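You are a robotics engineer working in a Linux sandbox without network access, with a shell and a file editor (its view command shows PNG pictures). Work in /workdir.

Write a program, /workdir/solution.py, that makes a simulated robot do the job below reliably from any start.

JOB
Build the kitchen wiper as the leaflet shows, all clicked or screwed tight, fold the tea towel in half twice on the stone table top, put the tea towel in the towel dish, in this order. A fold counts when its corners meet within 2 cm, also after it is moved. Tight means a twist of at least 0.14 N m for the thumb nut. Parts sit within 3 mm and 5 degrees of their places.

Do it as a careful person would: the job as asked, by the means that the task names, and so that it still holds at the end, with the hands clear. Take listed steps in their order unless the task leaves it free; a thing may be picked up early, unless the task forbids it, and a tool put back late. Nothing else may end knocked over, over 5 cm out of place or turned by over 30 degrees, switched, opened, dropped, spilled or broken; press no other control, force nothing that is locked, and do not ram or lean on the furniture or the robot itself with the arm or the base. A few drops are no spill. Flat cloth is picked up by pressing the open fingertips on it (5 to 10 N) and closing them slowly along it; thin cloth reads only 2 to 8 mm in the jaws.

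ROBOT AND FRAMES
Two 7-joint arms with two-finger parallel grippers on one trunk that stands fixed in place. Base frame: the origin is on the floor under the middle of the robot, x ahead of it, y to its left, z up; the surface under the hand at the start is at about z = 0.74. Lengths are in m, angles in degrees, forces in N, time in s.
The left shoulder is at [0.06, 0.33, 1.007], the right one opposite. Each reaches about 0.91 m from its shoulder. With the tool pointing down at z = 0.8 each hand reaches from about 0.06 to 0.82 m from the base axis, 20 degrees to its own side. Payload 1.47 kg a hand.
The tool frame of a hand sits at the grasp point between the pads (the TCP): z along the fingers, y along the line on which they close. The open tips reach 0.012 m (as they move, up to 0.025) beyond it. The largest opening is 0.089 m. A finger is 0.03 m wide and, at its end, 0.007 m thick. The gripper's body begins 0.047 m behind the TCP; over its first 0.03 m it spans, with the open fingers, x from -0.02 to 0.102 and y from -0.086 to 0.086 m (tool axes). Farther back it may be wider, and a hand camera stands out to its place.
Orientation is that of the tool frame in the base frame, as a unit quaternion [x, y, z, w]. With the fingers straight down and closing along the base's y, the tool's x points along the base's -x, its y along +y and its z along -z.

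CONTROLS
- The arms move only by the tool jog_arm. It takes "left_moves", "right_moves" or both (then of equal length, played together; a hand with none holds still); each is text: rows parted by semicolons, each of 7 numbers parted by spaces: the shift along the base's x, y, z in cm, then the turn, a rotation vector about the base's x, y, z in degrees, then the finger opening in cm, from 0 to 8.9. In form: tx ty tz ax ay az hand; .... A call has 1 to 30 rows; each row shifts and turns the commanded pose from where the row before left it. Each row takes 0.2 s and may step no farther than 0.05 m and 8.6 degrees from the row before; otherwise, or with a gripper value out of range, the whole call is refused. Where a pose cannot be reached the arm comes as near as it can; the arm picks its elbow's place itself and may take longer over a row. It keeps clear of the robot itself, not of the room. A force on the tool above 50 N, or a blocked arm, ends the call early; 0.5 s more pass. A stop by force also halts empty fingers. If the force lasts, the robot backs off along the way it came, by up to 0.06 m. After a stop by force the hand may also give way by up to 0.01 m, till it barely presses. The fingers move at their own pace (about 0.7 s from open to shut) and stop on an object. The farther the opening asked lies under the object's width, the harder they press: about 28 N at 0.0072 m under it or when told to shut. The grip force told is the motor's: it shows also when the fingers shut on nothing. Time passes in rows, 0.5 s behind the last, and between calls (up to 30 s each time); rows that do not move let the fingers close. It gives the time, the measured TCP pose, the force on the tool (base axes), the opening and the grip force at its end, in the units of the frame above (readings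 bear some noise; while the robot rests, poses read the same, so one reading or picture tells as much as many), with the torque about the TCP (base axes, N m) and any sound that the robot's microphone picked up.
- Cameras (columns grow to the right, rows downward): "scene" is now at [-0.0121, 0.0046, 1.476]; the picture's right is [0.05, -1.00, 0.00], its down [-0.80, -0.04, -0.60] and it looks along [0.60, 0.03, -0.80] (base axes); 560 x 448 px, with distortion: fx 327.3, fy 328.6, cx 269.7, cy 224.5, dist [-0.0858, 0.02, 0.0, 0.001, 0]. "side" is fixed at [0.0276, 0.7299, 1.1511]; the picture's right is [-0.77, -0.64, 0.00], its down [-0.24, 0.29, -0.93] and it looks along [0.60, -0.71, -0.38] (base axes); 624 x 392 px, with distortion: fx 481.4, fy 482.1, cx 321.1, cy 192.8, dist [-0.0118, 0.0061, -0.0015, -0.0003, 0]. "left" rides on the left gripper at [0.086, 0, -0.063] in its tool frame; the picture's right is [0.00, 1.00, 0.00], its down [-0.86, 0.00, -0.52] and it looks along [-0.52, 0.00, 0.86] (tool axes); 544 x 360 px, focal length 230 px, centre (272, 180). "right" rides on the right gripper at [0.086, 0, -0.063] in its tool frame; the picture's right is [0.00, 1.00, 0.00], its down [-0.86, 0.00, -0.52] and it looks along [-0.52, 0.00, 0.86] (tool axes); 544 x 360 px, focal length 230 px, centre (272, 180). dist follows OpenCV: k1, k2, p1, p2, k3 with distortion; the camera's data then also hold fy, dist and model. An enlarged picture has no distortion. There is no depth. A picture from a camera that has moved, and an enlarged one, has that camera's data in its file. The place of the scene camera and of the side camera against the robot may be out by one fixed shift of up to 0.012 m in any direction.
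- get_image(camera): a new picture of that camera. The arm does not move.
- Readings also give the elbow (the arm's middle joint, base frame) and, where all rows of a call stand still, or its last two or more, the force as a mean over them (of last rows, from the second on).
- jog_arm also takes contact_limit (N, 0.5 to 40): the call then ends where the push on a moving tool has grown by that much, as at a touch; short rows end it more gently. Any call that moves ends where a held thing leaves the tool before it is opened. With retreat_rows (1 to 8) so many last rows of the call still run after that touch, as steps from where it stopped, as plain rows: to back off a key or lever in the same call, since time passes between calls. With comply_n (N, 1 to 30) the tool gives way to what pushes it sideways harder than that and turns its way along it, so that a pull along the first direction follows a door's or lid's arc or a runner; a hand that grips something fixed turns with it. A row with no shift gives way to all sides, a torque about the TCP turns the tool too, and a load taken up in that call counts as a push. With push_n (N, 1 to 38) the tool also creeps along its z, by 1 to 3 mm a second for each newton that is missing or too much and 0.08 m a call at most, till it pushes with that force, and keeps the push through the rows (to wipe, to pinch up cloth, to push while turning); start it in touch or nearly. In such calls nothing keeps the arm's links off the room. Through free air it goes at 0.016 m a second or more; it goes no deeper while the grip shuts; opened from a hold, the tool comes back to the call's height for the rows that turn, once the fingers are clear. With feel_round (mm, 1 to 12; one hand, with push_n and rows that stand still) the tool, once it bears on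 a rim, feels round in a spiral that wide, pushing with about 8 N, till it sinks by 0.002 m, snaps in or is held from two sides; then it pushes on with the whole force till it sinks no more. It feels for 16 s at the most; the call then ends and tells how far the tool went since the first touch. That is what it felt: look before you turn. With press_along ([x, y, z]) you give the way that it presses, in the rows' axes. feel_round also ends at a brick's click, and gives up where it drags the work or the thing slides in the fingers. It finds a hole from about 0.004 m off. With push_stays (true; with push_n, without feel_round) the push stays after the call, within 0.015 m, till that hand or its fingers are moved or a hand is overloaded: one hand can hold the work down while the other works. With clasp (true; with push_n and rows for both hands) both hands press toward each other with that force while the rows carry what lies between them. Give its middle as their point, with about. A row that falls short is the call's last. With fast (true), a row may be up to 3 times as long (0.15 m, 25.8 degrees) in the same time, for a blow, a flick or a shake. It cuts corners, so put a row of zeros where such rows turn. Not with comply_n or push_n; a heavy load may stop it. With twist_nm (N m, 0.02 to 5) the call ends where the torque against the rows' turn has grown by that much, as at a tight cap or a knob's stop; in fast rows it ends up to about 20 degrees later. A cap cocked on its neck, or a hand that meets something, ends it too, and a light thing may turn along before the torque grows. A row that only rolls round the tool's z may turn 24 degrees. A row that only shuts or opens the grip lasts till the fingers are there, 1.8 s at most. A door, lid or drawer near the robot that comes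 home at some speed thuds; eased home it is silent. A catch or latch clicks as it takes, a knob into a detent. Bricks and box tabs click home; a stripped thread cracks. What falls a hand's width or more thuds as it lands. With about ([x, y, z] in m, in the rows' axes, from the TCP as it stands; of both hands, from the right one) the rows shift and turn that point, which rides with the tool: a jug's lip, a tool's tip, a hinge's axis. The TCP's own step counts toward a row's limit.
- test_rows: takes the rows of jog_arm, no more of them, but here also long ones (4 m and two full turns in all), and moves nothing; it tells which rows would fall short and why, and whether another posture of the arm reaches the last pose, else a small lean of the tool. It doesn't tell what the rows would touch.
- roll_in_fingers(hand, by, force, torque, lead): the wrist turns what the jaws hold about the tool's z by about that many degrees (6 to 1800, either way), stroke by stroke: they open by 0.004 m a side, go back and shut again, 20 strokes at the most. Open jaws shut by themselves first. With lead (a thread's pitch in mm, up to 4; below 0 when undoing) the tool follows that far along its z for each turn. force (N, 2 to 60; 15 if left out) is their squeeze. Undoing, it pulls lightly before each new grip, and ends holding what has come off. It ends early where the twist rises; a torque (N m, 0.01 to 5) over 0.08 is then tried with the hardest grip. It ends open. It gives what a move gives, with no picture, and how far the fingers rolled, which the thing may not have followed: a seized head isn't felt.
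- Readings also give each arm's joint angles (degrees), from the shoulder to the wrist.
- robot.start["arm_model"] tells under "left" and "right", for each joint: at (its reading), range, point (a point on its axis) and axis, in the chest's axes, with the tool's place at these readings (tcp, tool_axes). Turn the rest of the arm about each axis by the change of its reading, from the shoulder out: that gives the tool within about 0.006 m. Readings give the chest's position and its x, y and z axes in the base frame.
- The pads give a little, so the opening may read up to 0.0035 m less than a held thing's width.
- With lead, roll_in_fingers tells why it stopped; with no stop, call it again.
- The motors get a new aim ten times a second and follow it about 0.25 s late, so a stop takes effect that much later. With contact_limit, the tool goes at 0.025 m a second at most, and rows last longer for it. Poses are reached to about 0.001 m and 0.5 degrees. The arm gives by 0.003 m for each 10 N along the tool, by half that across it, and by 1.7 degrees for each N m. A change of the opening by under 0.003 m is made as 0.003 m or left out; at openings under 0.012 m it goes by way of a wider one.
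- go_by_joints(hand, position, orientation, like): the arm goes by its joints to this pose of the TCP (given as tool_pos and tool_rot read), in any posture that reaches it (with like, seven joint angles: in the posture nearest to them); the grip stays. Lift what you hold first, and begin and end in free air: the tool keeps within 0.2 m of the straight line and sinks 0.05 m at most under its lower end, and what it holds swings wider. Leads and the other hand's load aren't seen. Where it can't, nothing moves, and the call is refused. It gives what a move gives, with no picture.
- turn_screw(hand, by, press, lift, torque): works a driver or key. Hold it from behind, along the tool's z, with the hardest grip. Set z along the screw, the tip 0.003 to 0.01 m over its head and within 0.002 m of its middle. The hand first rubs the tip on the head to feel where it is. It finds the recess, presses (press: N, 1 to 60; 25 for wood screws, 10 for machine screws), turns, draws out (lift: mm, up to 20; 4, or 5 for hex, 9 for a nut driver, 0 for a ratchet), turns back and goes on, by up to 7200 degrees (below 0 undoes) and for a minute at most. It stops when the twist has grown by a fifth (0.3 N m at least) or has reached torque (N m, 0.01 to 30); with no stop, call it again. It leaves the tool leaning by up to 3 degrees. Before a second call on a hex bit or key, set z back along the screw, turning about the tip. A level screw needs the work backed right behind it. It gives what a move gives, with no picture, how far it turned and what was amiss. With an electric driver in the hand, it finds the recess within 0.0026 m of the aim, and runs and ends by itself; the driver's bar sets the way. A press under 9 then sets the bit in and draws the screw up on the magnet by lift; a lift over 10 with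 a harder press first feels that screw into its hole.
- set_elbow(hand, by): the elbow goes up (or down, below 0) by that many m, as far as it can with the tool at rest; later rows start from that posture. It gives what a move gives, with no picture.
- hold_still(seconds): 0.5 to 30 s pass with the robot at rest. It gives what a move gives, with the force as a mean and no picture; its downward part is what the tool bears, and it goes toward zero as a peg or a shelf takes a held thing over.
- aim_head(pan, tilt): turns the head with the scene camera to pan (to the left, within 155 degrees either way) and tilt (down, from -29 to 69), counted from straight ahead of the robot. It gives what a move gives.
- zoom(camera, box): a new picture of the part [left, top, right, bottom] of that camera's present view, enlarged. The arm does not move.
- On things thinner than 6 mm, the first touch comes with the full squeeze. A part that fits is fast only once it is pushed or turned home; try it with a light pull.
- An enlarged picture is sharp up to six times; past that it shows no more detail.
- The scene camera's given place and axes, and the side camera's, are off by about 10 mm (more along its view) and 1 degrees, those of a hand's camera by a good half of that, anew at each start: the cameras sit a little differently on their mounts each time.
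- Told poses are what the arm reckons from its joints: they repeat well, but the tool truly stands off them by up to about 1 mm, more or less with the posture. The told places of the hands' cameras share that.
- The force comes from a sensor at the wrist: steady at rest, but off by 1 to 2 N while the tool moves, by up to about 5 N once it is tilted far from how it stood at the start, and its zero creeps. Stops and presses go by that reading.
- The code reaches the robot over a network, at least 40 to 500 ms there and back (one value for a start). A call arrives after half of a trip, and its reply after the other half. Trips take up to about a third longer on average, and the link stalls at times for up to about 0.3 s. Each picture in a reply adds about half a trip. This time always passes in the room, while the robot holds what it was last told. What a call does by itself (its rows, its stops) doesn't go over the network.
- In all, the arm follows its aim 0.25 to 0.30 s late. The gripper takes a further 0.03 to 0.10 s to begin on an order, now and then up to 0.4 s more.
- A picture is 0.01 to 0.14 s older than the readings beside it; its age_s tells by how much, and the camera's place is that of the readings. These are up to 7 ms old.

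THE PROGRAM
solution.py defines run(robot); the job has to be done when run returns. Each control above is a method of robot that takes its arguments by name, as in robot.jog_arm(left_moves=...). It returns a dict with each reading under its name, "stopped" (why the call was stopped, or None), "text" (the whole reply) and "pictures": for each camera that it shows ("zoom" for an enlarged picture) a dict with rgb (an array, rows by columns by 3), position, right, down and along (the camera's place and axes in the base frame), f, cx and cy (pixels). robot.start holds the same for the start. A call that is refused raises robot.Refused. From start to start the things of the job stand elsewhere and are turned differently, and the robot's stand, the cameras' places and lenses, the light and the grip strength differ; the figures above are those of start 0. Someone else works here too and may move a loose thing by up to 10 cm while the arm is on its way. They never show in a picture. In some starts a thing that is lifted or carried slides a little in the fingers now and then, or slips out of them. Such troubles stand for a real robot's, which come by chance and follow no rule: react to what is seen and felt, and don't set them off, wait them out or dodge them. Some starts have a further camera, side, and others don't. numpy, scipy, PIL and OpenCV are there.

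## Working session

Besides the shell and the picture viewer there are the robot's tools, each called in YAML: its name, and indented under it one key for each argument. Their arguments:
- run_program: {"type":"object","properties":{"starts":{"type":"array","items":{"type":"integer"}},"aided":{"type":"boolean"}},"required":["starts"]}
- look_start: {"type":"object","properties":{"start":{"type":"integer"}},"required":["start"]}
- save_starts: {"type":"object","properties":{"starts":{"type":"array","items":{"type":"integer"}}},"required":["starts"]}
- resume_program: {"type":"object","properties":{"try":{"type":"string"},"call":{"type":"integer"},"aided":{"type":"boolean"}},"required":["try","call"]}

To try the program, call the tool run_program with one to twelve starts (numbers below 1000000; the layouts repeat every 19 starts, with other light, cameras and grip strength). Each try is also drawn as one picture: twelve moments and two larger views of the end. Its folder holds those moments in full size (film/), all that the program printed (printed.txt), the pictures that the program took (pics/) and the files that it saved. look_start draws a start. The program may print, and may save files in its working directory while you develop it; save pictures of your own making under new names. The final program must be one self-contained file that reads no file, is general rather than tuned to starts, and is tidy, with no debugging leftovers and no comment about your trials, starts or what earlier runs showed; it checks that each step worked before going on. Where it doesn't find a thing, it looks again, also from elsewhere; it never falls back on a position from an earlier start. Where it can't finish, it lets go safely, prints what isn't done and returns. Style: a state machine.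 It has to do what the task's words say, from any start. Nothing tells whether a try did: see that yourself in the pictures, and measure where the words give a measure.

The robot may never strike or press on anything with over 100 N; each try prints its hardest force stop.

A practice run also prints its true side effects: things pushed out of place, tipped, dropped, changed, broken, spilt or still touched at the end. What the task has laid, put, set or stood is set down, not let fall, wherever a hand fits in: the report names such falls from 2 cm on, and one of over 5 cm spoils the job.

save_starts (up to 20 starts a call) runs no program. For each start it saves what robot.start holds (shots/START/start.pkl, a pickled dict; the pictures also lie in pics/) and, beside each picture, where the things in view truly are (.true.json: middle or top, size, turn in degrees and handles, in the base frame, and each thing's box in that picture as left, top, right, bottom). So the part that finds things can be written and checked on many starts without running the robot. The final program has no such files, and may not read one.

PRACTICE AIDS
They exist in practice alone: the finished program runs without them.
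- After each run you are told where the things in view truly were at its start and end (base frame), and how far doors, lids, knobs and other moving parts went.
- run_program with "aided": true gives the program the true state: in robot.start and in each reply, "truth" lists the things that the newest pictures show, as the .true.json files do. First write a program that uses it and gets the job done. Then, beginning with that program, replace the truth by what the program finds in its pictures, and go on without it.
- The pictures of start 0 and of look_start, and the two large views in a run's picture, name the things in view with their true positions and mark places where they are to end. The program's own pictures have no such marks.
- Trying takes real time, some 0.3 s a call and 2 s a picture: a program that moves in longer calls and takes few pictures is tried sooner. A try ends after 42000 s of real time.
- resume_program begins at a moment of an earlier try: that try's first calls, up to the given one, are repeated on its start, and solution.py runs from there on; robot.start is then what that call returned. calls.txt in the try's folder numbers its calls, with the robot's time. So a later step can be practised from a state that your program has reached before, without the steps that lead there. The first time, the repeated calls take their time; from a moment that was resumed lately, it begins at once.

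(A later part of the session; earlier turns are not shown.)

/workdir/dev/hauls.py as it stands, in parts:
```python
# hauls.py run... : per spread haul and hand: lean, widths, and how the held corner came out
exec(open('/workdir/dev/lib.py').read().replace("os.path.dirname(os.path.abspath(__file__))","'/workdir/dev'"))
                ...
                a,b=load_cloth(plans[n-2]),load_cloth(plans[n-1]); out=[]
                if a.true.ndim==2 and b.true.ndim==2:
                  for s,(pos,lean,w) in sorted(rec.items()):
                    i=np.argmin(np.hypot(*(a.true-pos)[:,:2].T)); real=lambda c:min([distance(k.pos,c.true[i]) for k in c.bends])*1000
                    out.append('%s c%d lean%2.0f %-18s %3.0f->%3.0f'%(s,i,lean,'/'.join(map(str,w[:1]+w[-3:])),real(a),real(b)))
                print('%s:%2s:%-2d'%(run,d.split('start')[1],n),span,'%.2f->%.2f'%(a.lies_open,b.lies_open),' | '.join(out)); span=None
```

View /workdir/pics/m.png

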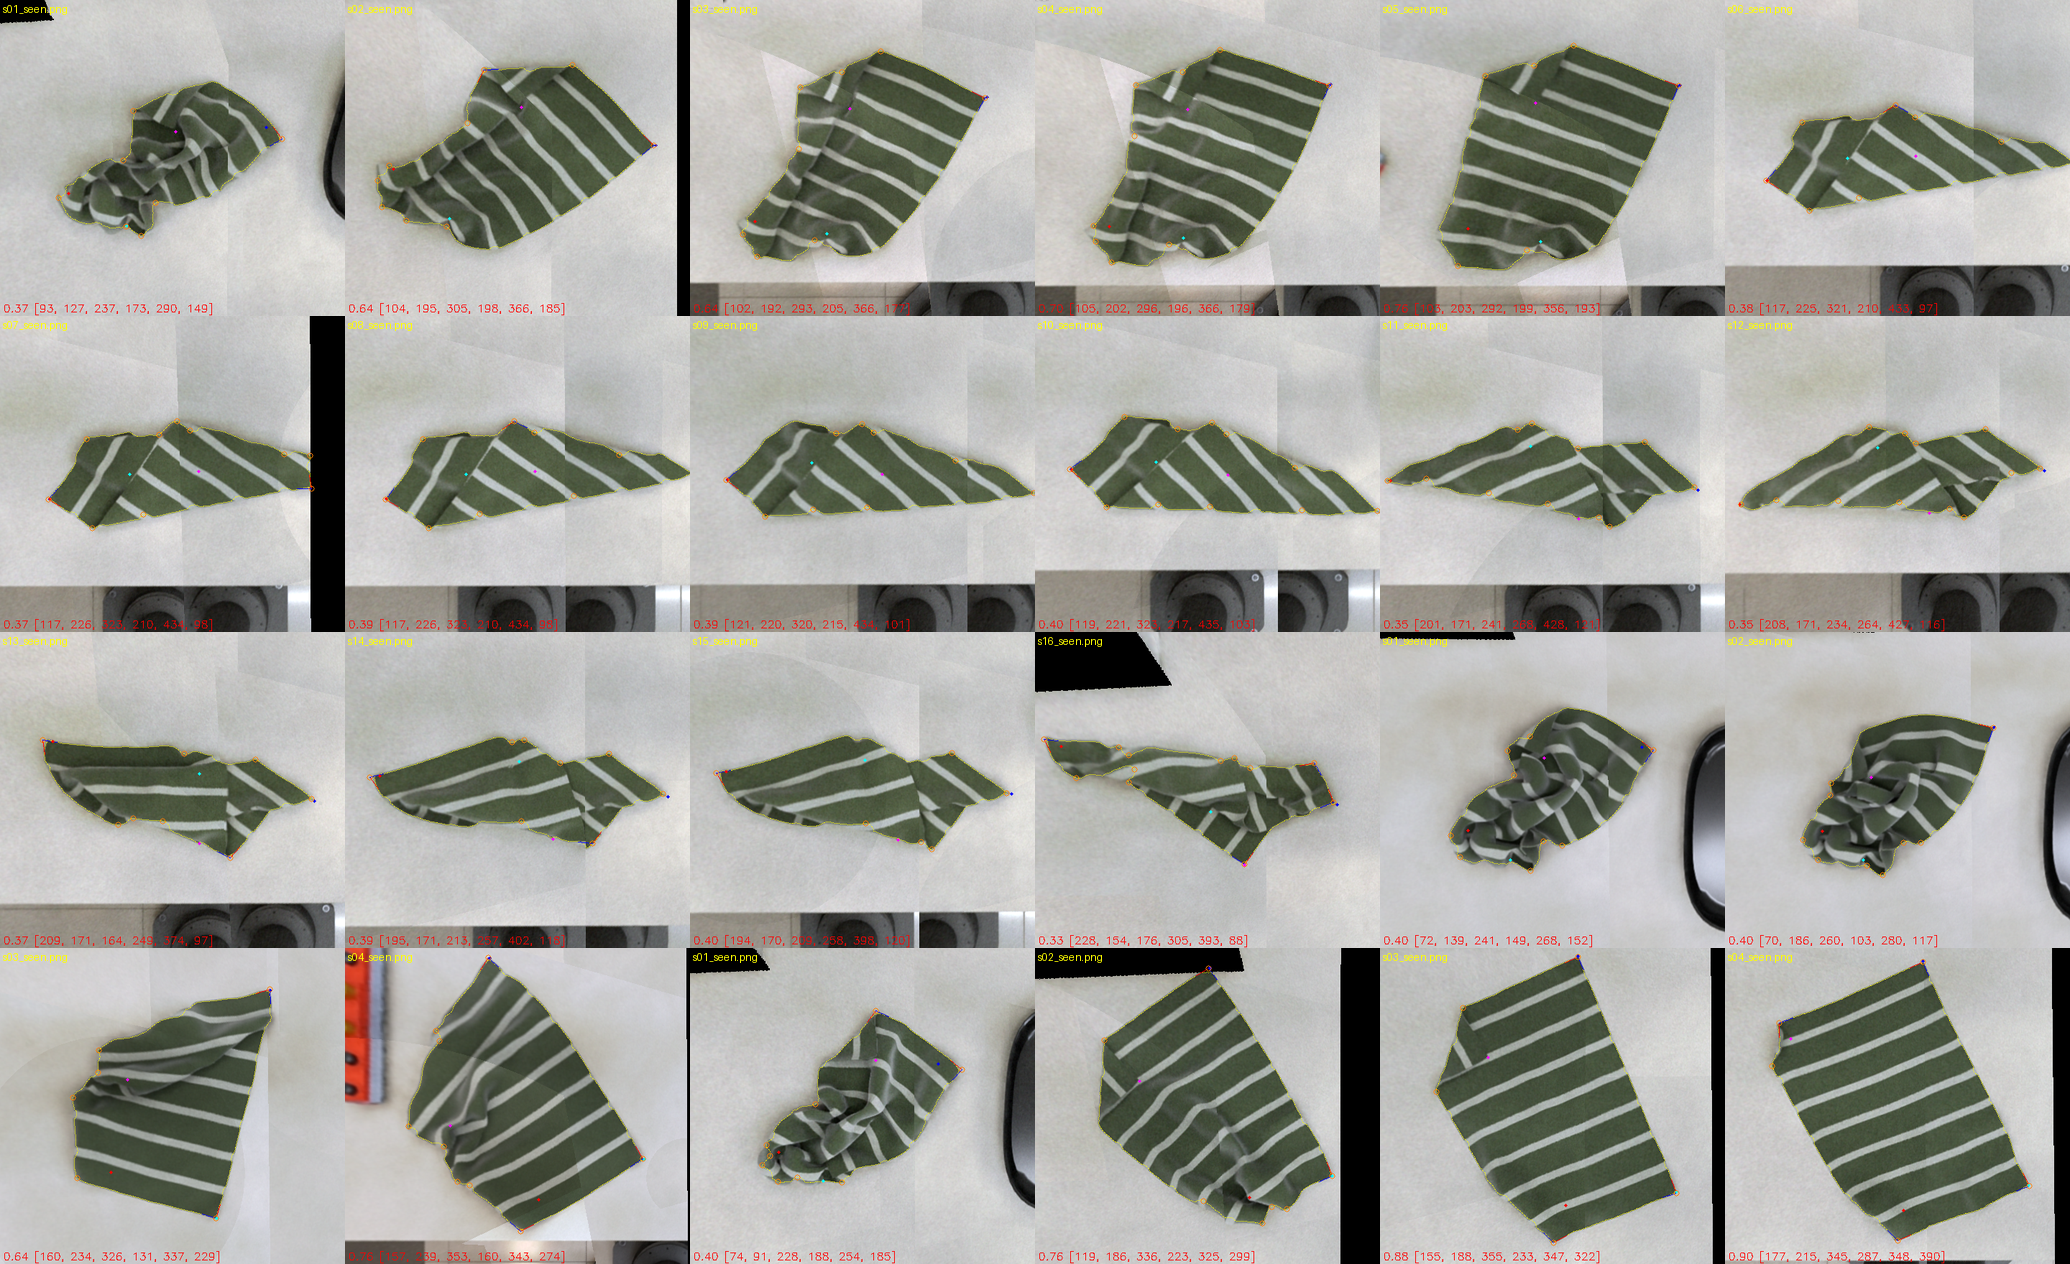

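```bash
cd /workdir/dev; python3 - <<'EOF'
s=open('hauls.py').read()
s=s.replace("""                if a.true.ndim==2 and b.true.ndim==2:
                  for s,(pos,lean,w) in sorted(rec.items()):
""","""                if 1:
                  for s,(pos,lean,w) in sorted(rec.items()):
                    if not(a.true.ndim==2 and b.true.ndim==2): out.append('%s lean%2.0f %-18s'%(s,lean,'/'.join(map(str,w)))); continue
""").replace("w[:1]+w[-3:]","w")
open('hauls.py','w').write(s)
EOF
python3 hauls.py 066; grep -n -A42 'STATE spread_towel' ../runs/066_start6/log.txt | awk '/ lay /{f=1} f' | grep -v zoom | cut -c1-150 | head -42
```

```text
066: 1:4  [226, 218] 0.64->0.95 l lean 7 20                 | r lean 1 16/12/0           
066: 2:6  [214, 212] 0.60->0.95 l lean 0 20                 | r lean 0 23                
066: 2:9  [322, 313] 0.98->0.99 l lean 0 23                 | r lean 0 23                
066: 2:15 [214, 214] 0.95->0.91 l lean 0 43/23              | r lean14 49/17             
066: 3:3  [224, 217] 0.40->0.94 l lean 0 25                 | r lean 0 47/25             
066: 3:8  [222, 214] 0.90->0.99 l c1 lean 0 25                   1->  1 | r c0 lean 0 56/19                2->  1
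066: 4:4  [275, 325] 0.57->0.64 l lean 0 23                 | r lean 2 23/20             
066: 4:5  [217, 211] 0.64->0.98 l lean 0 35/23              | r lean14 23                
066: 4:11 [221, 208] 0.32->0.33 l lean 0 20/16/8/0          | r lean 0 27                
066: 5:3  [226, 218] 0.49->0.82 l lean 2 16                 | r lean 0 20                
066: 5:5  [314, 309] 0.83->0.98 l c2 lean 7 23                   2->  1 | r c1 lean 0 23                   2->  2
066: 6:3  [225, 217] 0.45->0.95 l c3 lean 2 19/11/8              1->  2 | r c2 lean 0 24/19                2->  5
066: 9:4  [217, 218] 0.50->0.91 l lean 1 21                 | r lean 0 23                
066: 9:8  [320, 312] 0.95->0.85 l lean 0 23                 | r lean 0 17                
066:11:3  [223, 217] 0.42->0.89 l lean 1 24                 | r lean 0 24/20             
066:11:5  [320, 314] 0.88->0.99 l lean 7 24                 | r lean 0 24                
066:13:6  [249, 291] 0.61->0.77 l lean14 24                 | r lean 0 60/40/36/40       
066:13:7  [220, 214] 0.77->0.90 l lean 0 20/16              | r lean14 56/16             
066:14:5  [217, 216] 0.48->0.97 l lean 2 25                 | r lean 0 25/20             
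066:14:12 [217, 205] 0.29->0.78 l lean 0 25                 | r lean 7 17                
066:17:4  [219, 217] 0.52->0.91 l lean 0 24                 | r lean 0 20                
066:17:11 [296, 286] 0.93->0.99 l lean14 44/40/24           | r lean 0 24                
066:18:6  [318, 319] 0.90->0.99 l c2 lean 0 25                   1->  2 | r c1 lean 0 25                   1->  1
173-  lay [ 0.585 -0.     0.747] 0 3 tried 3
174-140 t275.1 jog_ r 9  [ 0.5679 -0.2507  0.8202] y71.4 l0.1 F [ 0.4 -0.1  0. ] Tz 0.0 g 0.0351 0.0 J-6/16 
176-  hover 0.057
177-142 t276.4 jog_ r 1  [ 0.5679 -0.2508  0.779 ] y71.4 l0.3 F [ 0.4 -0.4 -0.1] Tz 0.0 g 0.0351 0.0 J-5/14 
178-143 t277.4 jog_ r 2  [ 0.5682 -0.2509  0.7795] y71.4 l0.1 F [ 0.4 -0.3 -0.1] Tz 0.0 g 0.0351 0.1 J-5/14 
179-144 t279.0 jog_ r 4 {'contact_limit': 3} [ 0.5679 -0.2507  0.7668] y71.4 l0.1 F [ 0.4 -0.3  1. ] Tz 0.0 g 0.0351 0.0 J-5/14 stopped in row 4 (righ
180-145 t280.3 jog_ r 3 {'push_n': 8} [ 0.569  -0.2507  0.7667] y71.4 l0.3 F [-0.2 -1.   8.4] Tz 0.02 g 0.0356 1.2 J-4/14 
181-  uneven 0.58 [1.3108 0.1248 1.3944]
182-146 t281.2 jog_ r 1 {'push_n': 8} [ 0.5691 -0.2507  0.7666] y71.4 l0.1 F [-0.7 -1.   8.5] Tz 0.01 g 0.0356 1.5 J-4/14 
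183-147 t282.3 jog_ r 2 {'push_n': 8} [ 0.5691 -0.2507  0.7667] y71.4 l0.1 F [ 0.2 -0.7  6.8] Tz 0.01 g 0.0356 0.4 J-4/14 
184-  uneven 0.14 [1.3152 0.1751 1.4915]
185-148 t285.0 jog_ r 7 {'push_n': 8} [ 0.5694 -0.2506  0.7668] y71.7 l0.3 F [-0.1  0.   8. ] Tz 0.0 g 0.0024 28.2 J-5/14 
186-149 t285.9 jog_ r 1  [ 0.5672 -0.2516  0.7676] y71.7 l0.3 F [0.6 0.  1. ] Tz 0.01 g 0.0024 27.7 J-5/14 
187-150 t286.8 jog_ r 1  [ 0.5693 -0.2504  0.7726] y71.7 l0.3 F [ 0.5 -0.5  0.5] Tz 0.01 g 0.0024 28.0 J-5/14 
188-151 t288.0 jog_ r 2  [ 0.5677 -0.2564  0.7771] y71.5 l14.3 F [ 0.4 -0.2  1.2] Tz 0.03 g 0.0019 28.3 J-18/23 
189-152 t292.4 jog_ l 18  [ 0.5796 -0.0554  0.8199] y103.2 l0.2 F [ 0.3 -0.2  0. ] Tz -0.01 g 0.0348 0.0 J37/-0 
190-153 t293.3 jog_ l 1  [ 0.5807 -0.0562  0.7836] y103.2 l0.5 F [ 0.4 -0.5  1.5] Tz 0.0 g 0.0348 0.0 J36/0 
191-154 t294.4 jog_ l 2  [ 0.5792 -0.055   0.7797] y103.2 l0.2 F [0.1 0.4 0.1] Tz -0.01 g 0.0348 0.1 J36/0 
192-155 t296.0 jog_ l 5 {'contact_limit': 3} [ 0.58   -0.0548  0.7691] y103.2 l0.2 F [ 0.5 -0.1  1.4] Tz 0.0 g 0.0348 0.1 J36/0 stopped in row 5 (left
193-156 t297.3 jog_ l 3 {'push_n': 8} [ 0.579  -0.0551  0.7681] y103.1 l0.4 F [-0.4 -0.1  6.9] Tz -0.01 g 0.0351 0.7 J36/0 
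194-  uneven 0.85 [-0.212   0.0152  2.788 ]
195-157 t298.1 jog_ l 1 {'push_n': 8} [ 0.5794 -0.0555  0.7679] y103.1 l0.5 F [-0.7  0.2  7.1] Tz -0.02 g 0.0351 1.1 J36/0 
196-158 t299.2 jog_ l 2 {'push_n': 8} [ 0.5795 -0.0555  0.7679] y103.1 l0.5 F [-0.5  0.2  7.5] Tz -0.02 g 0.0351 1.3 J36/0 
197-  uneven 1.17 [ 0.1066 -0.3024  2.5033]
198-159 t300.1 jog_ l 1 {'push_n': 8} [ 0.5793 -0.0548  0.7671] y103.1 l1.5 F [-0.2 -0.2  7.4] Tz -0.01 g 0.0351 1.2 J36/1 
199-160 t301.1 jog_ l 2 {'push_n': 8} [ 0.5793 -0.0549  0.767 ] y103.1 l1.5 F [-1.1  0.6  8.9] Tz -0.03 g 0.0351 1.1 J36/1 
200-  uneven 0.87 [-0.4928  0.1831  1.1765]
201-161 t302.1 jog_ l 1 {'push_n': 8} [ 0.5795 -0.0548  0.7669] y103.0 l2.1 F [-0.6  0.7  8.2] Tz -0.02 g 0.0351 0.7 J35/1 
202-162 t303.1 jog_ l 2 {'push_n': 8} [ 0.5796 -0.0548  0.7669] y103.0 l2.1 F [-0.5  0.8  7.7] Tz -0.02 g 0.0351 1.0 J35/1 
203-  uneven 0.76 [-0.3816  0.1243  0.7909]
204-163 t304.0 jog_ l 1 {'push_n': 8} [ 0.5798 -0.0548  0.767 ] y103.0 l2.3 F [-0.3  0.3  7.7] Tz -0.01 g 0.0348 0.6 J35/1 
205-164 t305.1 jog_ l 2 {'push_n': 8} [ 0.5802 -0.0551  0.7672] y103.0 l2.3 F [-1.   0.8  8.7] Tz -0.02 g 0.0348 0.9 J35/1 
206-165 t308.0 jog_ l 7 {'push_n': 8} [ 0.5804 -0.0554  0.768 ] y102.9 l2.1 F [ 0.1 -0.5  7.7] Tz 0.01 g 0.0019 27.7 J35/1 
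207-166 t308.9 jog_ l 1  [ 0.5789 -0.0538  0.7684] y102.9 l2.6 F [ 0.1 -1.3  2.3] Tz -0.01 g 0.0011 27.8 J35/1 
208-167 t309.9 jog_ l 1  [ 0.5807 -0.0552  0.7738] y102.9 l2.3 F [ 0.5 -0.4  0.2] Tz 0.0 g 0.0011 27.6 J35/2 
209-168 t316.6 jog_ l 30  [0.2396 0.0797 1.1055] y89.6 l0.1 F [ 0.3 -0.1  0.3] Tz 0.01 g 0.0008 28.3 J40/10 
210-168 t316.6 jog_ r 30  [ 0.2378 -0.1154  1.1058] y89.5 l0.5 F [ 0.7 -0.4 -0.3] Tz -0.03 g 0.0019 27.8 J7/26 
211-169 t317.8 jog_ l 3  [0.1958 0.097  1.1328] y90.2 l0.3 F [0.3 0.1 0.3] Tz 0.01 g 0.0008 28.2 J41/11 
212-169 t317.8 jog_ r 3  [ 0.195  -0.098   1.1324] y89.8 l0.5 F [ 0.4 -0.4 -0.1] Tz -0.03 g 0.0019 27.4 J9/28 
213-170 t318.9 jog_ l 2  [0.1961 0.0968 1.1327] y90.2 l0.3 F [ 0.3 -0.1  0.3] Tz 0.01 g 0.0008 28.0 J41/11 
```

```bash
cd /workdir/runs; for d in 063_start{0,7,8,15,18} 066_start* 067_start*; do awk -v d=$d '/^STATE/{s=$2} s=="fold_crosswise"{ if(/uneven/){u=u" "$2; t=$0; sub(/.*\[/,"[",t)} if(/push_n.: 10/ && $5>5){match($0,/ g [0-9.]* [0-9.]*/); g=substr($0,RSTART,RLENGTH); k=1} else if(k&&/jog_/){match($0,/ g [0-9.]* [0-9.]*/); h=substr($0,RSTART,RLENGTH); split(h,a," "); if(a[2]>0.03)o=1; if(o&&a[3]>10&&!r){r=h}} } /^LAY landed/&&k||/^SETBACK/&&k{print d,u,t,g,"regrip",r,$3,$4; k=0;u="";o=0;r=""}' $d/log.txt; done; grep -A22 'STATE fold_crosswise' 067_start21/log.txt | cut -c1-170
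```

```text
063_start0  0.43 [1.7449 0.6349 0.1103]  g 0.0059 7.6 regrip  g 0.0048 28.4 max 10
063_start7  0.29 [0.4121 0.7023 0.5325]  g 0.0056 5.5 regrip  g 0.0049 28.2 max 8
063_start8  0.07 [0.9201 0.5121 0.3769]  g 0.0043 27.7 regrip  g 0.0041 28.1 max 12
063_start15  0.43 [1.4203 0.4912 0.6565]  g 0.0061 5.0 regrip  g 0.0048 27.8 max 8
063_start18  -0.16 [1.4646 1.3398 0.3877]  g 0.0058 5.7 regrip  g 0.0043 27.7 max 8
066_start1  0.21 -0.15 [1.3878 1.2047 1.0895]  g 0.0068 9.9 regrip  g 0.0048 28.1 right hand
066_start13  0.47 0.4 [1.1705 0.2777 0.6408]  g 0.0044 28.1 regrip  g 0.0044 28.0 right hand
066_start14  0.36 [0.9172 0.6778 0.7911]  g 0.0064 4.3 regrip  right hand
066_start17  0.49 0.58 0.37 0.48 0.07 [ 0.3542 -0.0778 -0.2693]  g 0.006 8.4 regrip  g 0.0044 26.9 right hand
066_start18  0.23 0.21 [0.6992 0.4677 0.4097]  g 0.0061 6.8 regrip  g 0.0043 28.2 max 13
066_start3  0.8 0.53 0.48 0.09 [ 0.5997  1.5787 -0.4435]  g 0.0077 7.4 regrip  g 0.0047 28.0 max 6
066_start4  0.25 [0.9908 1.073  1.0446]  g 0.0047 3.6 regrip  g 0.002 28.0 right hand
066_start5  0.11 0.32 [1.2475 0.898  0.7735]  g 0.0062 7.6 regrip  g 0.0043 28.1 max 11
066_start6  0.33 [0.83   0.542  0.6867]  g 0.0043 28.2 regrip  g 0.0043 27.7 max 9
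067_start11  -0.0 [ 2.055   0.8838 -0.045 ]  g 0.004 27.6 regrip  g 0.0036 27.9 max 5
067_start12  0.3 [1.7877 0.8319 0.8314]  g 0.0064 9.4 regrip  g 0.0044 27.9 max 7
067_start16  0.57 0.52 -0.07 [ 1.4497  1.8027 -1.2044]  g 0.0069 8.6 regrip  g 0.0045 27.9 max 8
067_start20  0.29 [ 1.1713  0.7269 -0.6133]  g 0.0065 8.0 regrip  g 0.0045 28.2 max 10
067_start21  -0.19 [ 0.6068  0.6333 -0.1725]  g 0.0045 4.5 regrip  fingers gathered
067_start32  -0.16 [ 1.9171  1.2553 -0.1901]  g 0.0039 27.9 regrip  g 0.0043 27.7 max 8
067_start33  0.02 [ 2.2979  1.4816 -0.6281]  g 0.0064 6.6 regrip  g 0.0048 27.9 max 7
067_start6  0.41 [ 0.7611  1.4446 -0.2956]  g 0.0067 8.7 regrip  g 0.0043 27.7 max 9
STATE fold_crosswise 12 
  haul [ 0.548 -0.1    0.754] 0 179 270 115
1013 t2028.9 jog_ r 14  [ 0.4845 -0.0005  0.821 ] y179.1 l12.1 F [-0.8  0.1  0.6] Tz -0.02 g 0.0501 0.1 J-1/43 
1014 zoom right [80, 55, 446, 297]
  hover 0.0
1015 t2031.0 jog_ r 1  [ 0.4848 -0.0009  0.7816] y179.1 l12.1 F [-0.9  0.3  0.6] Tz -0.03 g 0.0501 0.0 J3/38 
1016 t2032.4 jog_ r 2  [ 0.4845 -0.0007  0.7802] y179.1 l12.1 F [-0.7  0.   0.5] Tz -0.02 g 0.0501 0.1 J3/38 
1017 t2034.5 jog_ r 5 {'contact_limit': 3} [ 0.4849 -0.      0.7665] y179.1 l12.1 F [-0.8 -0.1  1.3] Tz -0.01 g 0.0501 0.4 J4/36 stopped in row 5 (right hand): TOUCH
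1018 t2036.2 jog_ r 3 {'push_n': 10} [0.4851 0.0002 0.7662] y179.1 l12.2 F [-2.3 -0.6  8.8] Tz -0.01 g 0.0504 1.3 J4/36 
  uneven -0.19 [ 0.6068  0.6333 -0.1725]
1019 t2044.4 jog_ r 11 {'push_n': 10} [0.4864 0.0004 0.7681] y179.3 l12.2 F [-0.6  0.2 10.1] Tz -0.01 g 0.0045 4.5 J4/36 
1020 t2045.7 jog_ r 1  [ 0.4847 -0.0018  0.7685] y179.4 l12.2 F [-0.7  0.4  1.1] Tz -0.02 g 0.0036 2.6 J4/36 
1021 t2047.5 jog_ r 1  [0.4862 0.0006 0.7745] y179.3 l12.1 F [-0.7  0.   0.4] Tz -0.02 g 0.0027 27.9 J4/37 
SETBACK the fingers gathered only the upper layer of the towel
CHECKPOINT 1021 recover
STATE recover 12 
1022 t2049.1 jog_ r 1  [0.4862 0.0006 0.7745] y179.3 l12.1 F [-0.8  0.   0.4] Tz -0.02 g 0.0147 0.1 J4/37 
1023 t2050.9 jog_ r 4  [0.4786 0.0004 0.8085] y179.3 l12.1 F [-0.5 -0.2 -0.1] Tz -0.02 g 0.0147 0.0 J1/41 
1024 t2052.8 jog_ r 4  [0.479  0.0004 0.8387] y179.3 l12.1 F [-0.5 -0.1  0.4] Tz -0.03 g 0.0147 0.1 J-2/44 
   wiper [0.638 0.55  0.74 ] 180.0 0.0 []
CHECKPOINT 1024 find_dish
STATE find_dish 12 
1025 t2057.3 jog_ r 17  [ 0.5932 -0.6036  1.0608] y89.7 l2.2 F [-0.6 -0.3  1. ] Tz -0.02 g 0.0888 0.0 J-42/21 
```

```bash
cd /workdir/runs; for s in 21 9; do grep -B7 'SETBACK the \(thumb nut is\|wiper is\|hanging\|thumb nut does\)' 067_start$s/log.txt | grep -v -e jog_ -e CHECKP | cut -c1-110; echo ======; done; sed -n '/^def fit_shape/,$p' ../dev/p2_vision.py
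```

```text
  top -0.3000000000000754
STATE check_part 7 
300 zoom left [4, 15, 414, 286]
  follow 1.0 6 1.0 [-1.4215 -3.6909  0.    ] [0.  0.  6.9]
301 zoom left [215, 156, 321, 226]
  follow 1.0 1 1.0 [0.8888 1.7752 3.1872] [0. 0. 0.]
SETBACK the thumb nut is not in its place
--
STATE check_part 7 
358 zoom left [6, 0, 405, 264]
  follow 0.57 6 0.22 [0.7859 2.9585 0.    ] [0.  0.  8.3]
359 zoom left [0, 0, 299, 252]
360 zoom left [245, 0, 544, 252]
361 zoom left [120, 119, 424, 360]
SETBACK the wiper is no longer where it was
--
STATE check_part 7 
420 zoom left [8, 3, 409, 269]
  follow 0.57 6 0.2 [0.2894 2.1395 0.    ] [0.  0.  8.9]
421 zoom left [0, 0, 299, 252]
422 zoom left [245, 0, 544, 252]
423 zoom left [120, 119, 424, 360]
SETBACK the wiper is no longer where it was
--
STATE check_part 11 
670 zoom left [116, 150, 426, 355]
  follow 1.0 1 1.0 [-1.9888 -0.3738  0.    ] [0.  0.  1.9]
671 zoom left [214, 165, 313, 230]
  follow 0.85 6 0.85 [-0.1085 -1.1292  5.6846] [0. 0. 0.]
SETBACK the hanging eyelet is not in its place
======
STATE fit_part 7 
216 zoom left [59, 39, 544, 360]
  follow 1.0 1 1.0 [-0.5    -0.6221  0.    ] [0.  0.  0.4]
217 zoom left [205, 213, 323, 291]
  follow 0.65 6 0.3 [5.8009 3.4702 0.    ] [0. 0. 0.]
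SETBACK the thumb nut does not sit well in the fingers
--
STATE check_part 11 
505 zoom left [113, 153, 426, 360]
  follow 1.0 1 1.0 [ 1.357  -3.2671  0.    ] [0.  0.  2.5]
506 zoom left [203, 170, 320, 247]
  follow 0.85 1 0.85 [ 0.0678 -0.0283  4.2536] [0. 0. 0.]
SETBACK the hanging eyelet is not in its place
--
STATE check_part 11 
551 zoom left [113, 151, 429, 360]
  follow 0.84 2.5 0.85 [-0.2518  0.0299  0.    ] [0.  0.  0.1]
552 zoom left [210, 168, 328, 247]
  follow 0.86 1 0.86 [0.0565 0.0444 4.1155] [0. 0. 0.]
SETBACK the hanging eyelet is not in its place
======
def fit_shape(shape, frame, views, freedom=ON_TABLE, reach=4 * MM, blinds=(), tolerance=0.45 * MM):
    """Move a shape until its outline lies on the edges; returns its frame and the share that fits.

    `freedom` is the expected error of the guess in x, y, z (mm) and about x, y, z (degrees).
    """
    freedom = np.array(freedom, float)
    free = freedom > 0
    guess, values = frame, np.zeros(free.sum())

    def placed(values):
        change = np.zeros(6)
        change[free] = values
        return nudged(guess, change)

    def residuals(values):
        frame = placed(values)
        return np.concatenate([match.misses(frame) for match in matches]
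                              + [0.5 * values / freedom[free]])

    for span in np.geomspace(reach, 0.7 * MM + shape.play, 4):
        outlines = [Match.find(view, shape, frame, span, blinds) for view in views]
        if sum(len(match.points) for match in outlines) < 12:
            return frame, 0.0
        matches = outlines + [Match.find(view, detail, frame, span, blinds)
                              for view in views for detail in shape.details]
        values = optimize.least_squares(residuals, values, loss="cauchy", max_nfev=25,
                                        f_scale=span / MM / 4).x
        frame = placed(values)
    return frame, sum(m.hits(frame, tolerance + shape.play) for m in outlines) / sum(m.sought for m in outlines)


def follow_shape(shape, frame, view, freedom=ON_TABLE, blinds=(), least_merit=0.6):
    """The frame of a known thing that may have moved a little, or None if it is not there."""
    best, best_merit = None, least_merit
    for slack in (1, 2.5, 6):
        found, merit = fit_shape(shape, frame, [view], slack * np.array(freedom), slack * 3.5 * MM, blinds, MM)
        if merit > best_merit:
            best, best_merit = found, merit + 0.03
        if merit > 0.85:
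            break
    log("  follow", round(best_merit - 0.03, 2), slack, round(merit, 2), (found.pos - frame.pos) * 1000, rotation_vector(found.axes @ frame.axes.T).round(1))
    draw(view, [(shape, best or found, blinds)], f"look{COUNT[0]}.png")
    return best
```

```bash
cd /workdir/runs; awk '/STATE fit_part 11/{f=1} /STATE set_wiper/{f=0} f' 067_start9/log.txt | awk '/^STATE/{s=$2} s!="recover"||/wiper|eyelet/' | grep -v -e CHECKP | cut -c1-160 | head -75; ls 067_start9/pics | head -5; ls 067_start9/pics | wc -l; sed -n '505,506p' 067_start9/calls.txt | cut -c1-200
```

```text
STATE fit_part 11 
487 t964.9 jog_ l 24  [0.6023 0.3983 0.805 ] y-161.1 l0.1 F [ 0.4  0.2 -0.3] Tz 0.01 g 0.0208 22.2 J-12/5 
488 zoom left [113, 151, 428, 360]
  follow 1.0 1 1.0 [-0.1816 -0.0643  0.    ] [0. 0. 0.]
489 zoom left [204, 201, 329, 283]
  follow 0.98 1 0.98 [-0.1063 -0.3006  0.    ] [0. 0. 0.]
490 t967.6 jog_ l 1  [0.6025 0.3981 0.8028] y-161.1 l0.2 F [ 0.7  0.4 -0.1] Tz 0.01 g 0.0208 21.7 J-12/5 
491 t969.1 jog_ l 2  [0.6015 0.3981 0.7961] y-161.1 l0.1 F [ 0.3  0.3 -0.8] Tz 0.02 g 0.0208 21.6 J-12/5 
492 t970.3 jog_ l 1  [0.6028 0.3981 0.7965] y-160.7 l0.5 F [ 0.4  0.3 -1. ] Tz 0.02 g 0.0208 22.0 J-12/5 
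  off [ 0.9727 -0.2185 13.6006] [-0.4519 -0.0758  0.2877]
493 t972.7 jog_ l 8 {'contact_limit': 5} [0.6029 0.3988 0.7889] y-160.7 l0.5 F [0.7 0.4 0.3] Tz 0.01 g 0.0208 22.4 J-12/5 stopped in row 7 (left hand): TOUCH
  left [1.0727 0.4815 6.0006]
494 t974.3 jog_ l 3 {'push_n': 10} [0.6029 0.3988 0.7885] y-160.7 l0.4 F [-1.3 -0.5 10.5] Tz 0.02 g 0.0208 21.3 J-12/5 
  pushed [1.0727 0.4815 5.6006]
495 t976.1 jog_ l 1  [0.6028 0.3988 0.7886] y-160.5 l0.4 F [ 0.3 -0.4  1.4] Tz 0.02 g 0.0279 0.0 J-12/5 
496 t977.4 jog_ l 1  [0.6006 0.3981 0.8108] y-160.5 l0.5 F [ 0.4  0.2 -0.6] Tz 0.0 g 0.0279 0.1 J-12/5 
497 t978.6 jog_ l 1  [0.6031 0.3996 0.819 ] y-160.5 l0.5 F [ 0.4  0.5 -0.7] Tz 0.01 g 0.0279 0.2 J-12/5 
STATE press_part 11 
498 t979.8 jog_ l 1  [0.6081 0.4004 0.8035] y-160.5 l0.1 F [ 0.8  0.2 -0.4] Tz 0.01 g 0.0279 0.0 J-12/5 
499 t981.2 jog_ l 1  [0.6077 0.4003 0.8031] y-160.5 l0.1 F [ 0.6  0.1 -0.2] Tz 0.01 g 0.0 22.1 J-12/5 
500 t983.6 jog_ l 6 {'contact_limit': 4} [0.6083 0.4005 0.7896] y-160.5 l0.1 F [0.8 0.1 0.2] Tz 0.02 g 0.0 22.3 J-11/4 stopped in row 6 (left hand): TOUCH
  top 0.8999999999999034
501 t985.3 jog_ l 3 {'push_n': 14} [0.609  0.4003 0.7891] y-160.5 l0.3 F [-2.2 -0.5 14.6] Tz 0.02 g 0.0 22.0 J-11/4 
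502 t986.9 jog_ l 3 {'push_n': 22} [0.6085 0.4003 0.7883] y-160.5 l0.3 F [-5.2  0.  20.8] Tz 0.02 g 0.0 21.7 J-11/4 heard: snap
  pressed 22 True -0.39999999999995595
503 t988.2 jog_ l 1  [0.6055 0.3993 0.8037] y-160.7 l0.1 F [ 1.1  0.1 -0.6] Tz 0.01 g 0.0 22.7 J-11/4 
504 t989.4 jog_ l 1  [0.6083 0.4008 0.8183] y-160.7 l0.3 F [ 0.7  0.4 -0.5] Tz 0.02 g 0.0 22.0 J-11/4 
STATE check_part 11 
505 zoom left [113, 153, 426, 360]
  follow 1.0 1 1.0 [ 1.357  -3.2671  0.    ] [0.  0.  2.5]
506 zoom left [203, 170, 320, 247]
  follow 0.85 1 0.85 [ 0.0678 -0.0283  4.2536] [0. 0. 0.]
SETBACK the hanging eyelet is not in its place
   wiper [0.4261 0.3363 0.74  ] -69.4 0.0 []
STATE find_on_work 11 
538 t1057.4 jog_ r 12  [ 0.3595 -0.4506  1.0492] y100.0 l0.0 F [ 0.3  0.4 -0.6] Tz 0.01 g 0.0888 0.0 J-8/-11 
539 t1061.4 jog_ l 15  [0.5998 0.4025 0.83  ] y-159.3 l0.2 F [ 0.5  0.6 -0.9] Tz 0.02 g 0.0403 0.1 J21/-31 
540 zoom left [102, 135, 438, 357]
  follow 1.0 1 1.0 [ 1.0152 -0.6757  0.    ] [0.  0.  0.5]
541 zoom left [211, 150, 327, 226]
  follow 0.89 1 0.89 [0.6172 0.1763 1.525 ] [0. 0. 0.]
STATE press_part 11 
542 t1064.0 jog_ l 1  [0.6061 0.405  0.8029] y-159.3 l0.1 F [ 0.6  0.4 -0.4] Tz 0.02 g 0.0403 0.0 J19/-29 
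543 t1065.6 jog_ l 1  [0.6057 0.4049 0.8026] y-159.3 l0.2 F [ 0.8  0.5 -0.6] Tz 0.01 g 0.0 20.4 J19/-29 
544 t1068.1 jog_ l 6 {'contact_limit': 4} [0.6062 0.4051 0.7884] y-159.3 l0.1 F [0.5 0.5 0.3] Tz 0.02 g 0.0 22.3 J18/-28 stopped in row 6 (left hand): TOUCH
  top -0.3000000000000754
545 t1069.8 jog_ l 3 {'push_n': 14} [0.6063 0.4051 0.7882] y-159.3 l0.3 F [-3.3 -0.9 14.9] Tz 0.01 g 0.0 21.4 J18/-28 
546 t1071.5 jog_ l 3 {'push_n': 22} [0.6063 0.4051 0.7882] y-159.3 l0.4 F [-4.8 -1.6 21.3] Tz 0.01 g 0.0 22.0 J18/-28 
547 t1073.1 jog_ l 3 {'push_n': 30} [0.6063 0.4052 0.7882] y-159.3 l0.5 F [-7.5 -2.4 29.5] Tz 0.01 g 0.0 21.9 J18/-28 
548 t1074.7 jog_ l 3 {'push_n': 38} [0.6064 0.4052 0.7881] y-159.3 l0.6 F [-10.   -3.2  37.9] Tz 0.01 g 0.0 22.3 J18/-28 
  pressed 38 False -0.5999999999999339
549 t1075.9 jog_ l 1  [0.6012 0.4044 0.7947] y-159.3 l0.1 F [ 0.8  0.1 -0.4] Tz 0.01 g 0.0 19.9 J18/-29 
550 t1077.1 jog_ l 1  [0.606  0.4053 0.8182] y-159.3 l0.3 F [ 0.7  0.6 -0.2] Tz 0.01 g 0.0 20.5 J19/-30 
STATE check_part 11 
551 zoom left [113, 151, 429, 360]
  follow 0.84 2.5 0.85 [-0.2518  0.0299  0.    ] [0.  0.  0.1]
552 zoom left [210, 168, 328, 247]
  follow 0.86 1 0.86 [0.0565 0.0444 4.1155] [0. 0. 0.]
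SETBACK the hanging eyelet is not in its place
   wiper [0.4266 0.3363 0.74  ] -69.1 0.0 []
STATE find_on_work 11 
585 t1148.3 jog_ r 12  [ 0.3596 -0.4495  1.0506] y100.0 l0.2 F [ 0.1  0.  -0.2] Tz 0.01 g 0.0888 0.0 J-4/-14 
586 t1152.4 jog_ l 15  [0.6005 0.4016 0.8302] y-159.2 l0.0 F [ 0.7  0.3 -0.3] Tz 0.01 g 0.0403 0.1 J-14/6 
587 zoom left [101, 134, 437, 356]
  follow 1.0 1 1.0 [ 0.3825 -0.8827  0.    ] [0.  0.  0.5]
588 zoom left [209, 150, 323, 226]
  follow 0.92 1 0.92 [0.6786 0.1186 1.4361] [0. 0. 0.]
STATE press_part 11 
589 t1155.1 jog_ l 1  [0.6054 0.4051 0.803 ] y-159.2 l0.1 F [ 0.4  0.6 -0.2] Tz 0.02 g 0.0403 0.1 J-13/6 
590 t1156.8 jog_ l 1  [0.6054 0.4051 0.8031] y-159.2 l0.0 F [ 0.4  0.6 -0.3] Tz 0.01 g 0.0 20.5 J-13/6 
591 t1159.4 jog_ l 6 {'contact_limit': 4} [0.6059 0.4051 0.7886] y-159.2 l0.0 F [0.5 0.4 0.2] Tz 0.01 g 0.0 22.5 J-13/6 stopped in row 6 (left hand): TOUCH
  top -0.1000000000000974
592 t1161.0 jog_ l 3 {'push_n': 14} [0.606  0.4051 0.7884] y-159.3 l0.1 F [-4.8 -0.4 15.9] Tz 0.0 g 0.0 21.8 J-13/6 
593 t1162.7 jog_ l 3 {'push_n': 22} [0.606  0.4051 0.7884] y-159.3 l0.3 F [-6.5 -0.8 22.2] Tz 0.0 g 0.0 22.2 J-13/6 
594 t1164.3 jog_ l 3 {'push_n': 30} [0.6061 0.4051 0.7884] y-159.3 l0.3 F [-9.3 -1.2 30.2] Tz 0.0 g 0.0 22.3 J-13/6 
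000_left.json
000_left.png
000_right.json
000_right.png
000_scene.json
490
505 989.9 s zoom
506 990.6 s zoom
```

```bash
cd /workdir/runs; grep -B16 -m1 'STATE check_part 7' 067_start21/log.txt | cut -c1-250; echo; grep -B24 -m1 'SETBACK the grip pad' 067_start6/log.txt | grep -e '^  ' | cut -c1-120;  grep -B60 -m1 'SETBACK the black button' 067_start23/log.txt | grep -e '^  ' | cut -c1-120 | tail -15; grep -B3 -A3 -m1 'SETBACK the black' 067_start11/log.txt | cut -c1-330;  grep -B6 -m1 'SETBACK the fing' 067_start16/log.txt | cut -c1-180; grep 'clamp bar \[' 067_start16/log.txt
```

```text
285 t566.5 jog_ l 13 {'twist_nm': 0.08} [0.5095 0.1022 0.7948] y-97.9 l0.2 F [-0.1 -1.  -0.3] Tz 0.03 g 0.0204 28.4 J15/13 stopped in row 3 (left hand): the torque grew by the amount asked; the commanded pose is now the measured one
286 t568.5 jog_ l 1  [0.5097 0.1026 0.7951] y-97.9 l0.3 F [ 0.8 -0.7 -1.1] Tz 0.0 g 0.0204 28.0 J15/12 
287 t570.7 jog_ l 1  [0.5097 0.1026 0.7949] y-97.9 l0.3 F [ 0.8 -0.9 -0.1] Tz 0.0 g 0.0297 0.1 J15/12 
288 t572.0 jog_ l 1  [0.5098 0.1026 0.7951] y-97.9 l0.3 F [ 0.9 -0.8 -0.1] Tz 0.0 g 0.0297 0.0 J15/12 
289 t573.3 jog_ l 1  [0.5098 0.1027 0.7951] y-97.9 l0.3 F [ 0.9 -1.   0. ] Tz 0.0 g 0.0297 0.1 J15/12 
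290 t574.7 jog_ l 1  [0.5097 0.1026 0.7951] y-97.9 l0.3 F [ 0.8 -0.9 -0.1] Tz -0.01 g 0.0204 27.9 J15/12 
291 t576.0 jog_ l 1  [0.5097 0.1026 0.7949] y-97.9 l0.5 F [-1.2  0.3 11.1] Tz 0.01 g 0.0204 28.0 J15/12 
292 t577.5 jog_ l 16 {'twist_nm': 0.19} [0.5096 0.1029 0.7948] y-98.9 l0.2 F [ 0.3 -0.2 -0.1] Tz -0.01 g 0.0204 27.9 J14/13 stopped in row 3 (left hand): the torque grew by the amount asked; the commanded pose is now the measured one
293 t578.7 jog_ l 1  [0.5097 0.1027 0.7948] y-98.9 l0.2 F [ 0.4  0.  -0.4] Tz -0.02 g 0.0204 28.1 J14/13 
294 t580.2 jog_ l 1  [0.5098 0.1026 0.7948] y-98.9 l0.2 F [ 0.9 -0.9 -0.5] Tz 0.0 g 0.0297 0.1 J14/13 
295 t581.6 jog_ l 1  [0.5094 0.1019 0.8202] y-98.8 l0.3 F [ 0.4 -0.9 -0.2] Tz -0.01 g 0.0297 0.0 J14/13 
296 t582.9 jog_ l 1  [0.5085 0.1029 0.8148] y-98.9 l0.3 F [ 0.8 -0.8 -0.4] Tz 0.0 g 0.0297 0.1 J14/13 
297 t584.5 jog_ l 1  [0.5085 0.1029 0.8149] y-98.9 l0.3 F [ 0.8 -0.7 -0.4] Tz 0.0 g 0.0 22.4 J14/13 
298 t586.9 jog_ l 6 {'contact_limit': 4} [0.5091 0.103  0.8004] y-98.9 l0.3 F [ 0.5 -0.7  0.2] Tz 0.0 g 0.0 22.5 J15/12 stopped in row 6 (left hand): TOUCH
  top -0.3000000000000754
299 t588.1 jog_ l 1  [0.5086 0.1035 0.8303] y-98.8 l0.2 F [ 0.7 -1.3 -0.3] Tz 0.0 g 0.0 22.8 J14/13 
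STATE check_part 7 

  off [-0.2653 -0.311   7.9011] [ 0.      0.     -0.0604]
  left [-0.0653 -0.211   4.4011]
  pushed [-0.7653 -0.611   3.1011]
  follow 1.0 1 1.0 [0.155  0.3069 0.    ] [0. 0. 0.]
  follow 1.0 1 1.0 [-0.8366  0.3545  0.    ] [0. 0. 0.]
  off [0.9472 0.7203 8.9011] [ 0.    0.   -0.07]
  left [ 0.7472 -0.9797  4.7011]
  pushed [ 0.8472 -0.7797  4.5011]
  follow 1.0 1 1.0 [ 0.0568 -0.3546  0.    ] [ 0.  0. -0.]
  follow 1.0 1 1.0 [-0.0775  0.3385  0.    ] [0. 0. 0.]
  off [ 0.1539 -0.5224 10.4   ] [-0.0992  0.0572  0.0871]
  left [0.1539 0.0776 5.3   ]
  pushed [0.0539 0.0776 4.7   ]
  follow 1.0 1 1.0 [-0.587  -0.7591  0.    ] [ 0.   0.  -0.2]
  follow 0.99 1 0.99 [-0.75    0.4093  0.    ] [0. 0. 0.]
  off [ 0.6975 -0.8054 10.2001] [ 0.0992 -0.0574 -0.1151]
  left [ 1.0975 -0.8054  6.2001]
  pushed [ 1.2975 -0.8054  6.1001]
  follow 1.0 1 1.0 [ 0.0686 -0.1513  0.    ] [0. 0. 0.]
  follow 1.0 1 1.0 [ 0.0306 -0.0113  0.    ] [0. 0. 0.]
  off [ 0.9723  0.7121 10.2998] [-0.0992  0.0574  0.2262]
  left [0.4723 0.3121 5.2998]
  pushed [0.4723 0.7121 4.2998]
135 t219.3 jog_ l 2  [0.4135 0.4666 0.7751] y-110.0 l0.3 F [ 0.  -0.4 -0.4] Tz 0.01 g 0.016 19.8 J-59/37 
STATE fit_part 4 
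136 t222.4 jog_ l 30  [0.403  0.3174 0.7887] y-129.2 l0.3 F [-0.6  0.4  1.1] Tz 0.01 g 0.016 20.5 J-51/54 stops so far: 1, the hardest at 50 N | stopped in row 13 (left hand): the force on the tool passed its limit at 50 N (the readings are from after the stop); the commanded pose is now the measured one
SETBACK the black button did not get where it was carried
CHECKPOINT 136 recover
STATE recover 4 
137 t226.1 jog_ l 15  [0.4136 0.466  0.7763] y-110.2 l0.3 F [-0.1  0.  -0.1] Tz 0.01 g 0.016 19.6 J-61/39 stops so far: 1, the hardest at 50 N
STATE take_part 1 clamp bar
59 t123.3 jog_ l 9  [0.6297 0.1114 0.8115] y85.9 l0.2 F [-0.7  0.4  0.1] Tz 0.0 g 0.042 0.0 J11/12 
60 zoom left [36, 0, 492, 302]
  follow 1.0 1 1.0 [0.0932 0.7553 0.    ] [0.  0.  0.1]
61 t124.8 jog_ l 1  [0.63   0.1126 0.8029] y85.9 l0.2 F [-0.3 -0.2  0.2] Tz 0.01 g 0.042 0.0 J11/12 
62 t127.4 jog_ l 8 {'contact_limit': 5} [0.6299 0.1128 0.7717] y85.9 l0.0 F [-0.8  0.3  0.5] Tz 0.0 g 0.042 0.0 J11/12 stopped in row 8 (left hand): TOUCH
SETBACK the fingers met something on their way to the clamp bar
   clamp bar [0.6291 0.1118 0.74  ] -94.2 1.0 [([0.63, 0.113, 0.744], -94.0, 0)]
   clamp bar [0.6536 0.1864 0.74  ] -94.7 0.97 [([0.654, 0.188, 0.744], -95.0, 0)]
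```

```bash
cd /workdir/runs; for d in 063_start* 067_start*; do awk -v d=$d 'BEGIN{printf "%s: ",substr(d,1,3) substr(d,10)} /^STATE/{s=$2;n=$3; if(s=="fit_part"&&(n>=2&&n<=5||n==9||n==10))printf "| "} (n>=2&&n<=5||n==9||n==10){ if(/^  (left|pushed)/){gsub(/[][]/,""); printf "%.1f%s",$4,($1=="left"?">":" ")} if(/^  pressed/)printf "P%s%s ",$2,($3=="True"?"":"!")} END{print ""}' $d/log.txt; done; grep -n -e 'wiper \[' -e 'wiper head \[' -e '^site' -e 'passed its limit' 067_start11/log.txt | cut -c1-180
```

```text
0630: | 1.5>1.2 P22 | 1.2>1.1 P14 | 1.6>1.4 P30 | 1.3>1.1 P30 | 3.8>3.4 3.8>3.5 2.6>0.7 P30 | 1.0>0.9 P30 
0631: | 5.3>0.0 | 1.6>1.4 P22 | 1.9>1.6 P22 | 5.6>1.2 P22 | 1.1>1.0 P30 | | 1.2>1.1 P22 
06313: | 5.3>1.5 P30 | 4.9>1.2 P30 | 1.4>1.2 P30 | 1.4>1.2 P22 | 0.8>0.6 P14 | 1.2>0.7 P22 
06314: | 1.4>1.2 P30 | 5.4>1.6 P22 | 1.9>1.7 P22 | 1.9>1.6 P22 | 1.0>0.6 P30 | 0.9>0.8 P30 
06315: | 1.7>1.4 P22 | 1.5>1.2 P22 | 1.6>0.4 | 1.2>0.8 P14 | 3.6>0.2 P30 | 3.6>2.7 P22 
06317: | 5.2>-0.1 | 6.2>4.7 1.3>0.9 P22 | 4.9>-0.5 | 1.4>1.3 P30 | 0.8>0.5 P14 | 1.1>0.6 P14 
06318: | 1.4>1.2 P30 | 1.4>1.1 P22 | 1.0>0.8 P30 | 1.6>1.4 P22 | 1.2>0.9 P22 | 1.3>1.1 P14 
0632: | 4.6>1.3 P14 | 1.6>1.2 P22 | 1.4>1.2 P22 | 1.7>1.5 P30 | 1.2>-0.2 | 3.6>-0.4 
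0633: | 4.8>1.1 P30 | 1.5>1.0 P14 | 5.6>1.5 P22 | 1.4>1.1 P14 | 3.6>0.5 P22 | 0.9>0.7 P22 
0634: | 1.9>1.5 P22 | 6.0>1.1 P30 | 5.3>1.4 P30 | 1.3>1.2 P30 | 1.1>0.8 P22 | 1.3>0.8 P22 
0637: | 4.5>0.0 P30 | 1.1>-0.1 P14 | 1.1>1.1 P14 | 1.3>0.9 P22 | 4.0>3.0 1.2>0.6 P22 | 1.5>0.7 P22 
0638: | 1.3>1.2 P22 | 1.6>1.3 P14 | 1.7>1.6 P22 | 1.0>0.9 P30 | 4.1>3.3 1.0>0.7 P30 | 0.8>0.7 P22 
06710: 
06711: | 1.3>1.2 P30 | 5.1>1.2 P30 | | 1.5>1.3 P14 | 1.7>1.1 P22 | 2.4>0.4 P30 | 1.3>0.9 P30 
06712: | 1.7>1.4 P22 | 1.2>1.1 P22 | 5.3>1.3 P14 | 1.4>1.1 P22 | 0.7>0.6 P30 | 4.3>3.6 4.0>3.3 3.5>0.4 P30 
06716: | 1.4>1.0 P14 | 1.2>1.1 P30 | 1.6>1.3 P22 | 1.6>1.3 P22 | 0.9>0.7 P22 | 1.2>0.7 P22 
06720: | 1.4>1.2 P22 | 1.6>1.2 P14 | 1.5>1.3 P22 | 1.2>1.0 P14 | 3.4>0.5 P30 | 0.9>0.4 P22 
06721: | 1.3>1.2 P22 | 1.3>1.1 P30 | 1.6>1.4 P22 | 1.3>0.9 P14 | 4.2>0.6 P30 | 4.1>3.3 4.3>1.0 P22 
06723: | 4.9>1.1 P30 | 5.4>1.0 P22 | 1.6>1.3 P14 | 5.3>4.7 6.2>6.1 5.3>4.3 | 4.8>1.0 P30 | 0.6>0.4 P30 | 3.3>0.8 P14 
06732: | 1.3>1.0 P22 | 5.1>1.0 P30 | 1.2>0.7 P14 | 1.6>1.4 P22 | 1.0>0.5 P14 | 1.3>0.8 P30 
06733: | 1.4>1.0 P14 | 1.5>1.3 P30 | 2.0>1.8 P30 | 5.3>1.3 P14 | 2.8>0.5 P22 | 1.2>0.4 P22 
0675: | 5.3>0.1 | | 1.4>1.2 P30 | 5.8>0.5 
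0676: | 5.1>1.3 P22 | 1.5>1.1 P14 | 1.4>1.1 P14 | 1.6>1.3 P30 | 4.0>3.5 4.4>3.1 4.7>4.5 | 3.8>0.8 P14 | 3.5>0.9 P30 
0679: | 1.8>1.4 P22 | 4.8>0.2 | 5.2>-0.2 | 1.5>1.2 P22 | 1.1>0.9 P14 | 3.0>0.6 P30 
57:   wiper head [0.3751 0.0161 0.74  ] 88.1 0.0 [([0.376, 0.017, 0.757], -92.0, 0)]
60:site 1.2 [0.3751 0.0161 0.74  ] 88 from [0.3751 0.0161 0.74  ] 88
216:136 t222.4 jog_ l 30  [0.403  0.3174 0.7887] y-129.2 l0.3 F [-0.6  0.4  1.1] Tz 0.01 g 0.016 20.5 J-51/54 stops so far: 1, the hardest at 50 N | stopped in row 13 (left hand): 
250:   wiper [0.3783 0.0172 0.74  ] 87.5 0.0 []
253:site 1.2 [0.3783 0.0172 0.74  ] 88 from [0.3783 0.0172 0.74  ] 88
338:site 1.24 [0.407 0.07  0.74 ] 150 from [0.3803 0.0156 0.74  ] 87
849:588 t946.8 jog_ l 20  [ 0.5334 -0.0892  0.8372] y140.3 l16.3 F [-4.9  2.8  2.3] Tz -0.24 g 0.0 18.3 J14/30 stops so far: 2, the hardest at 56 N | stopped in row 16 (right hand)
855:   wiper [0.392 0.535 0.74 ] -135.0 0.0 []
```

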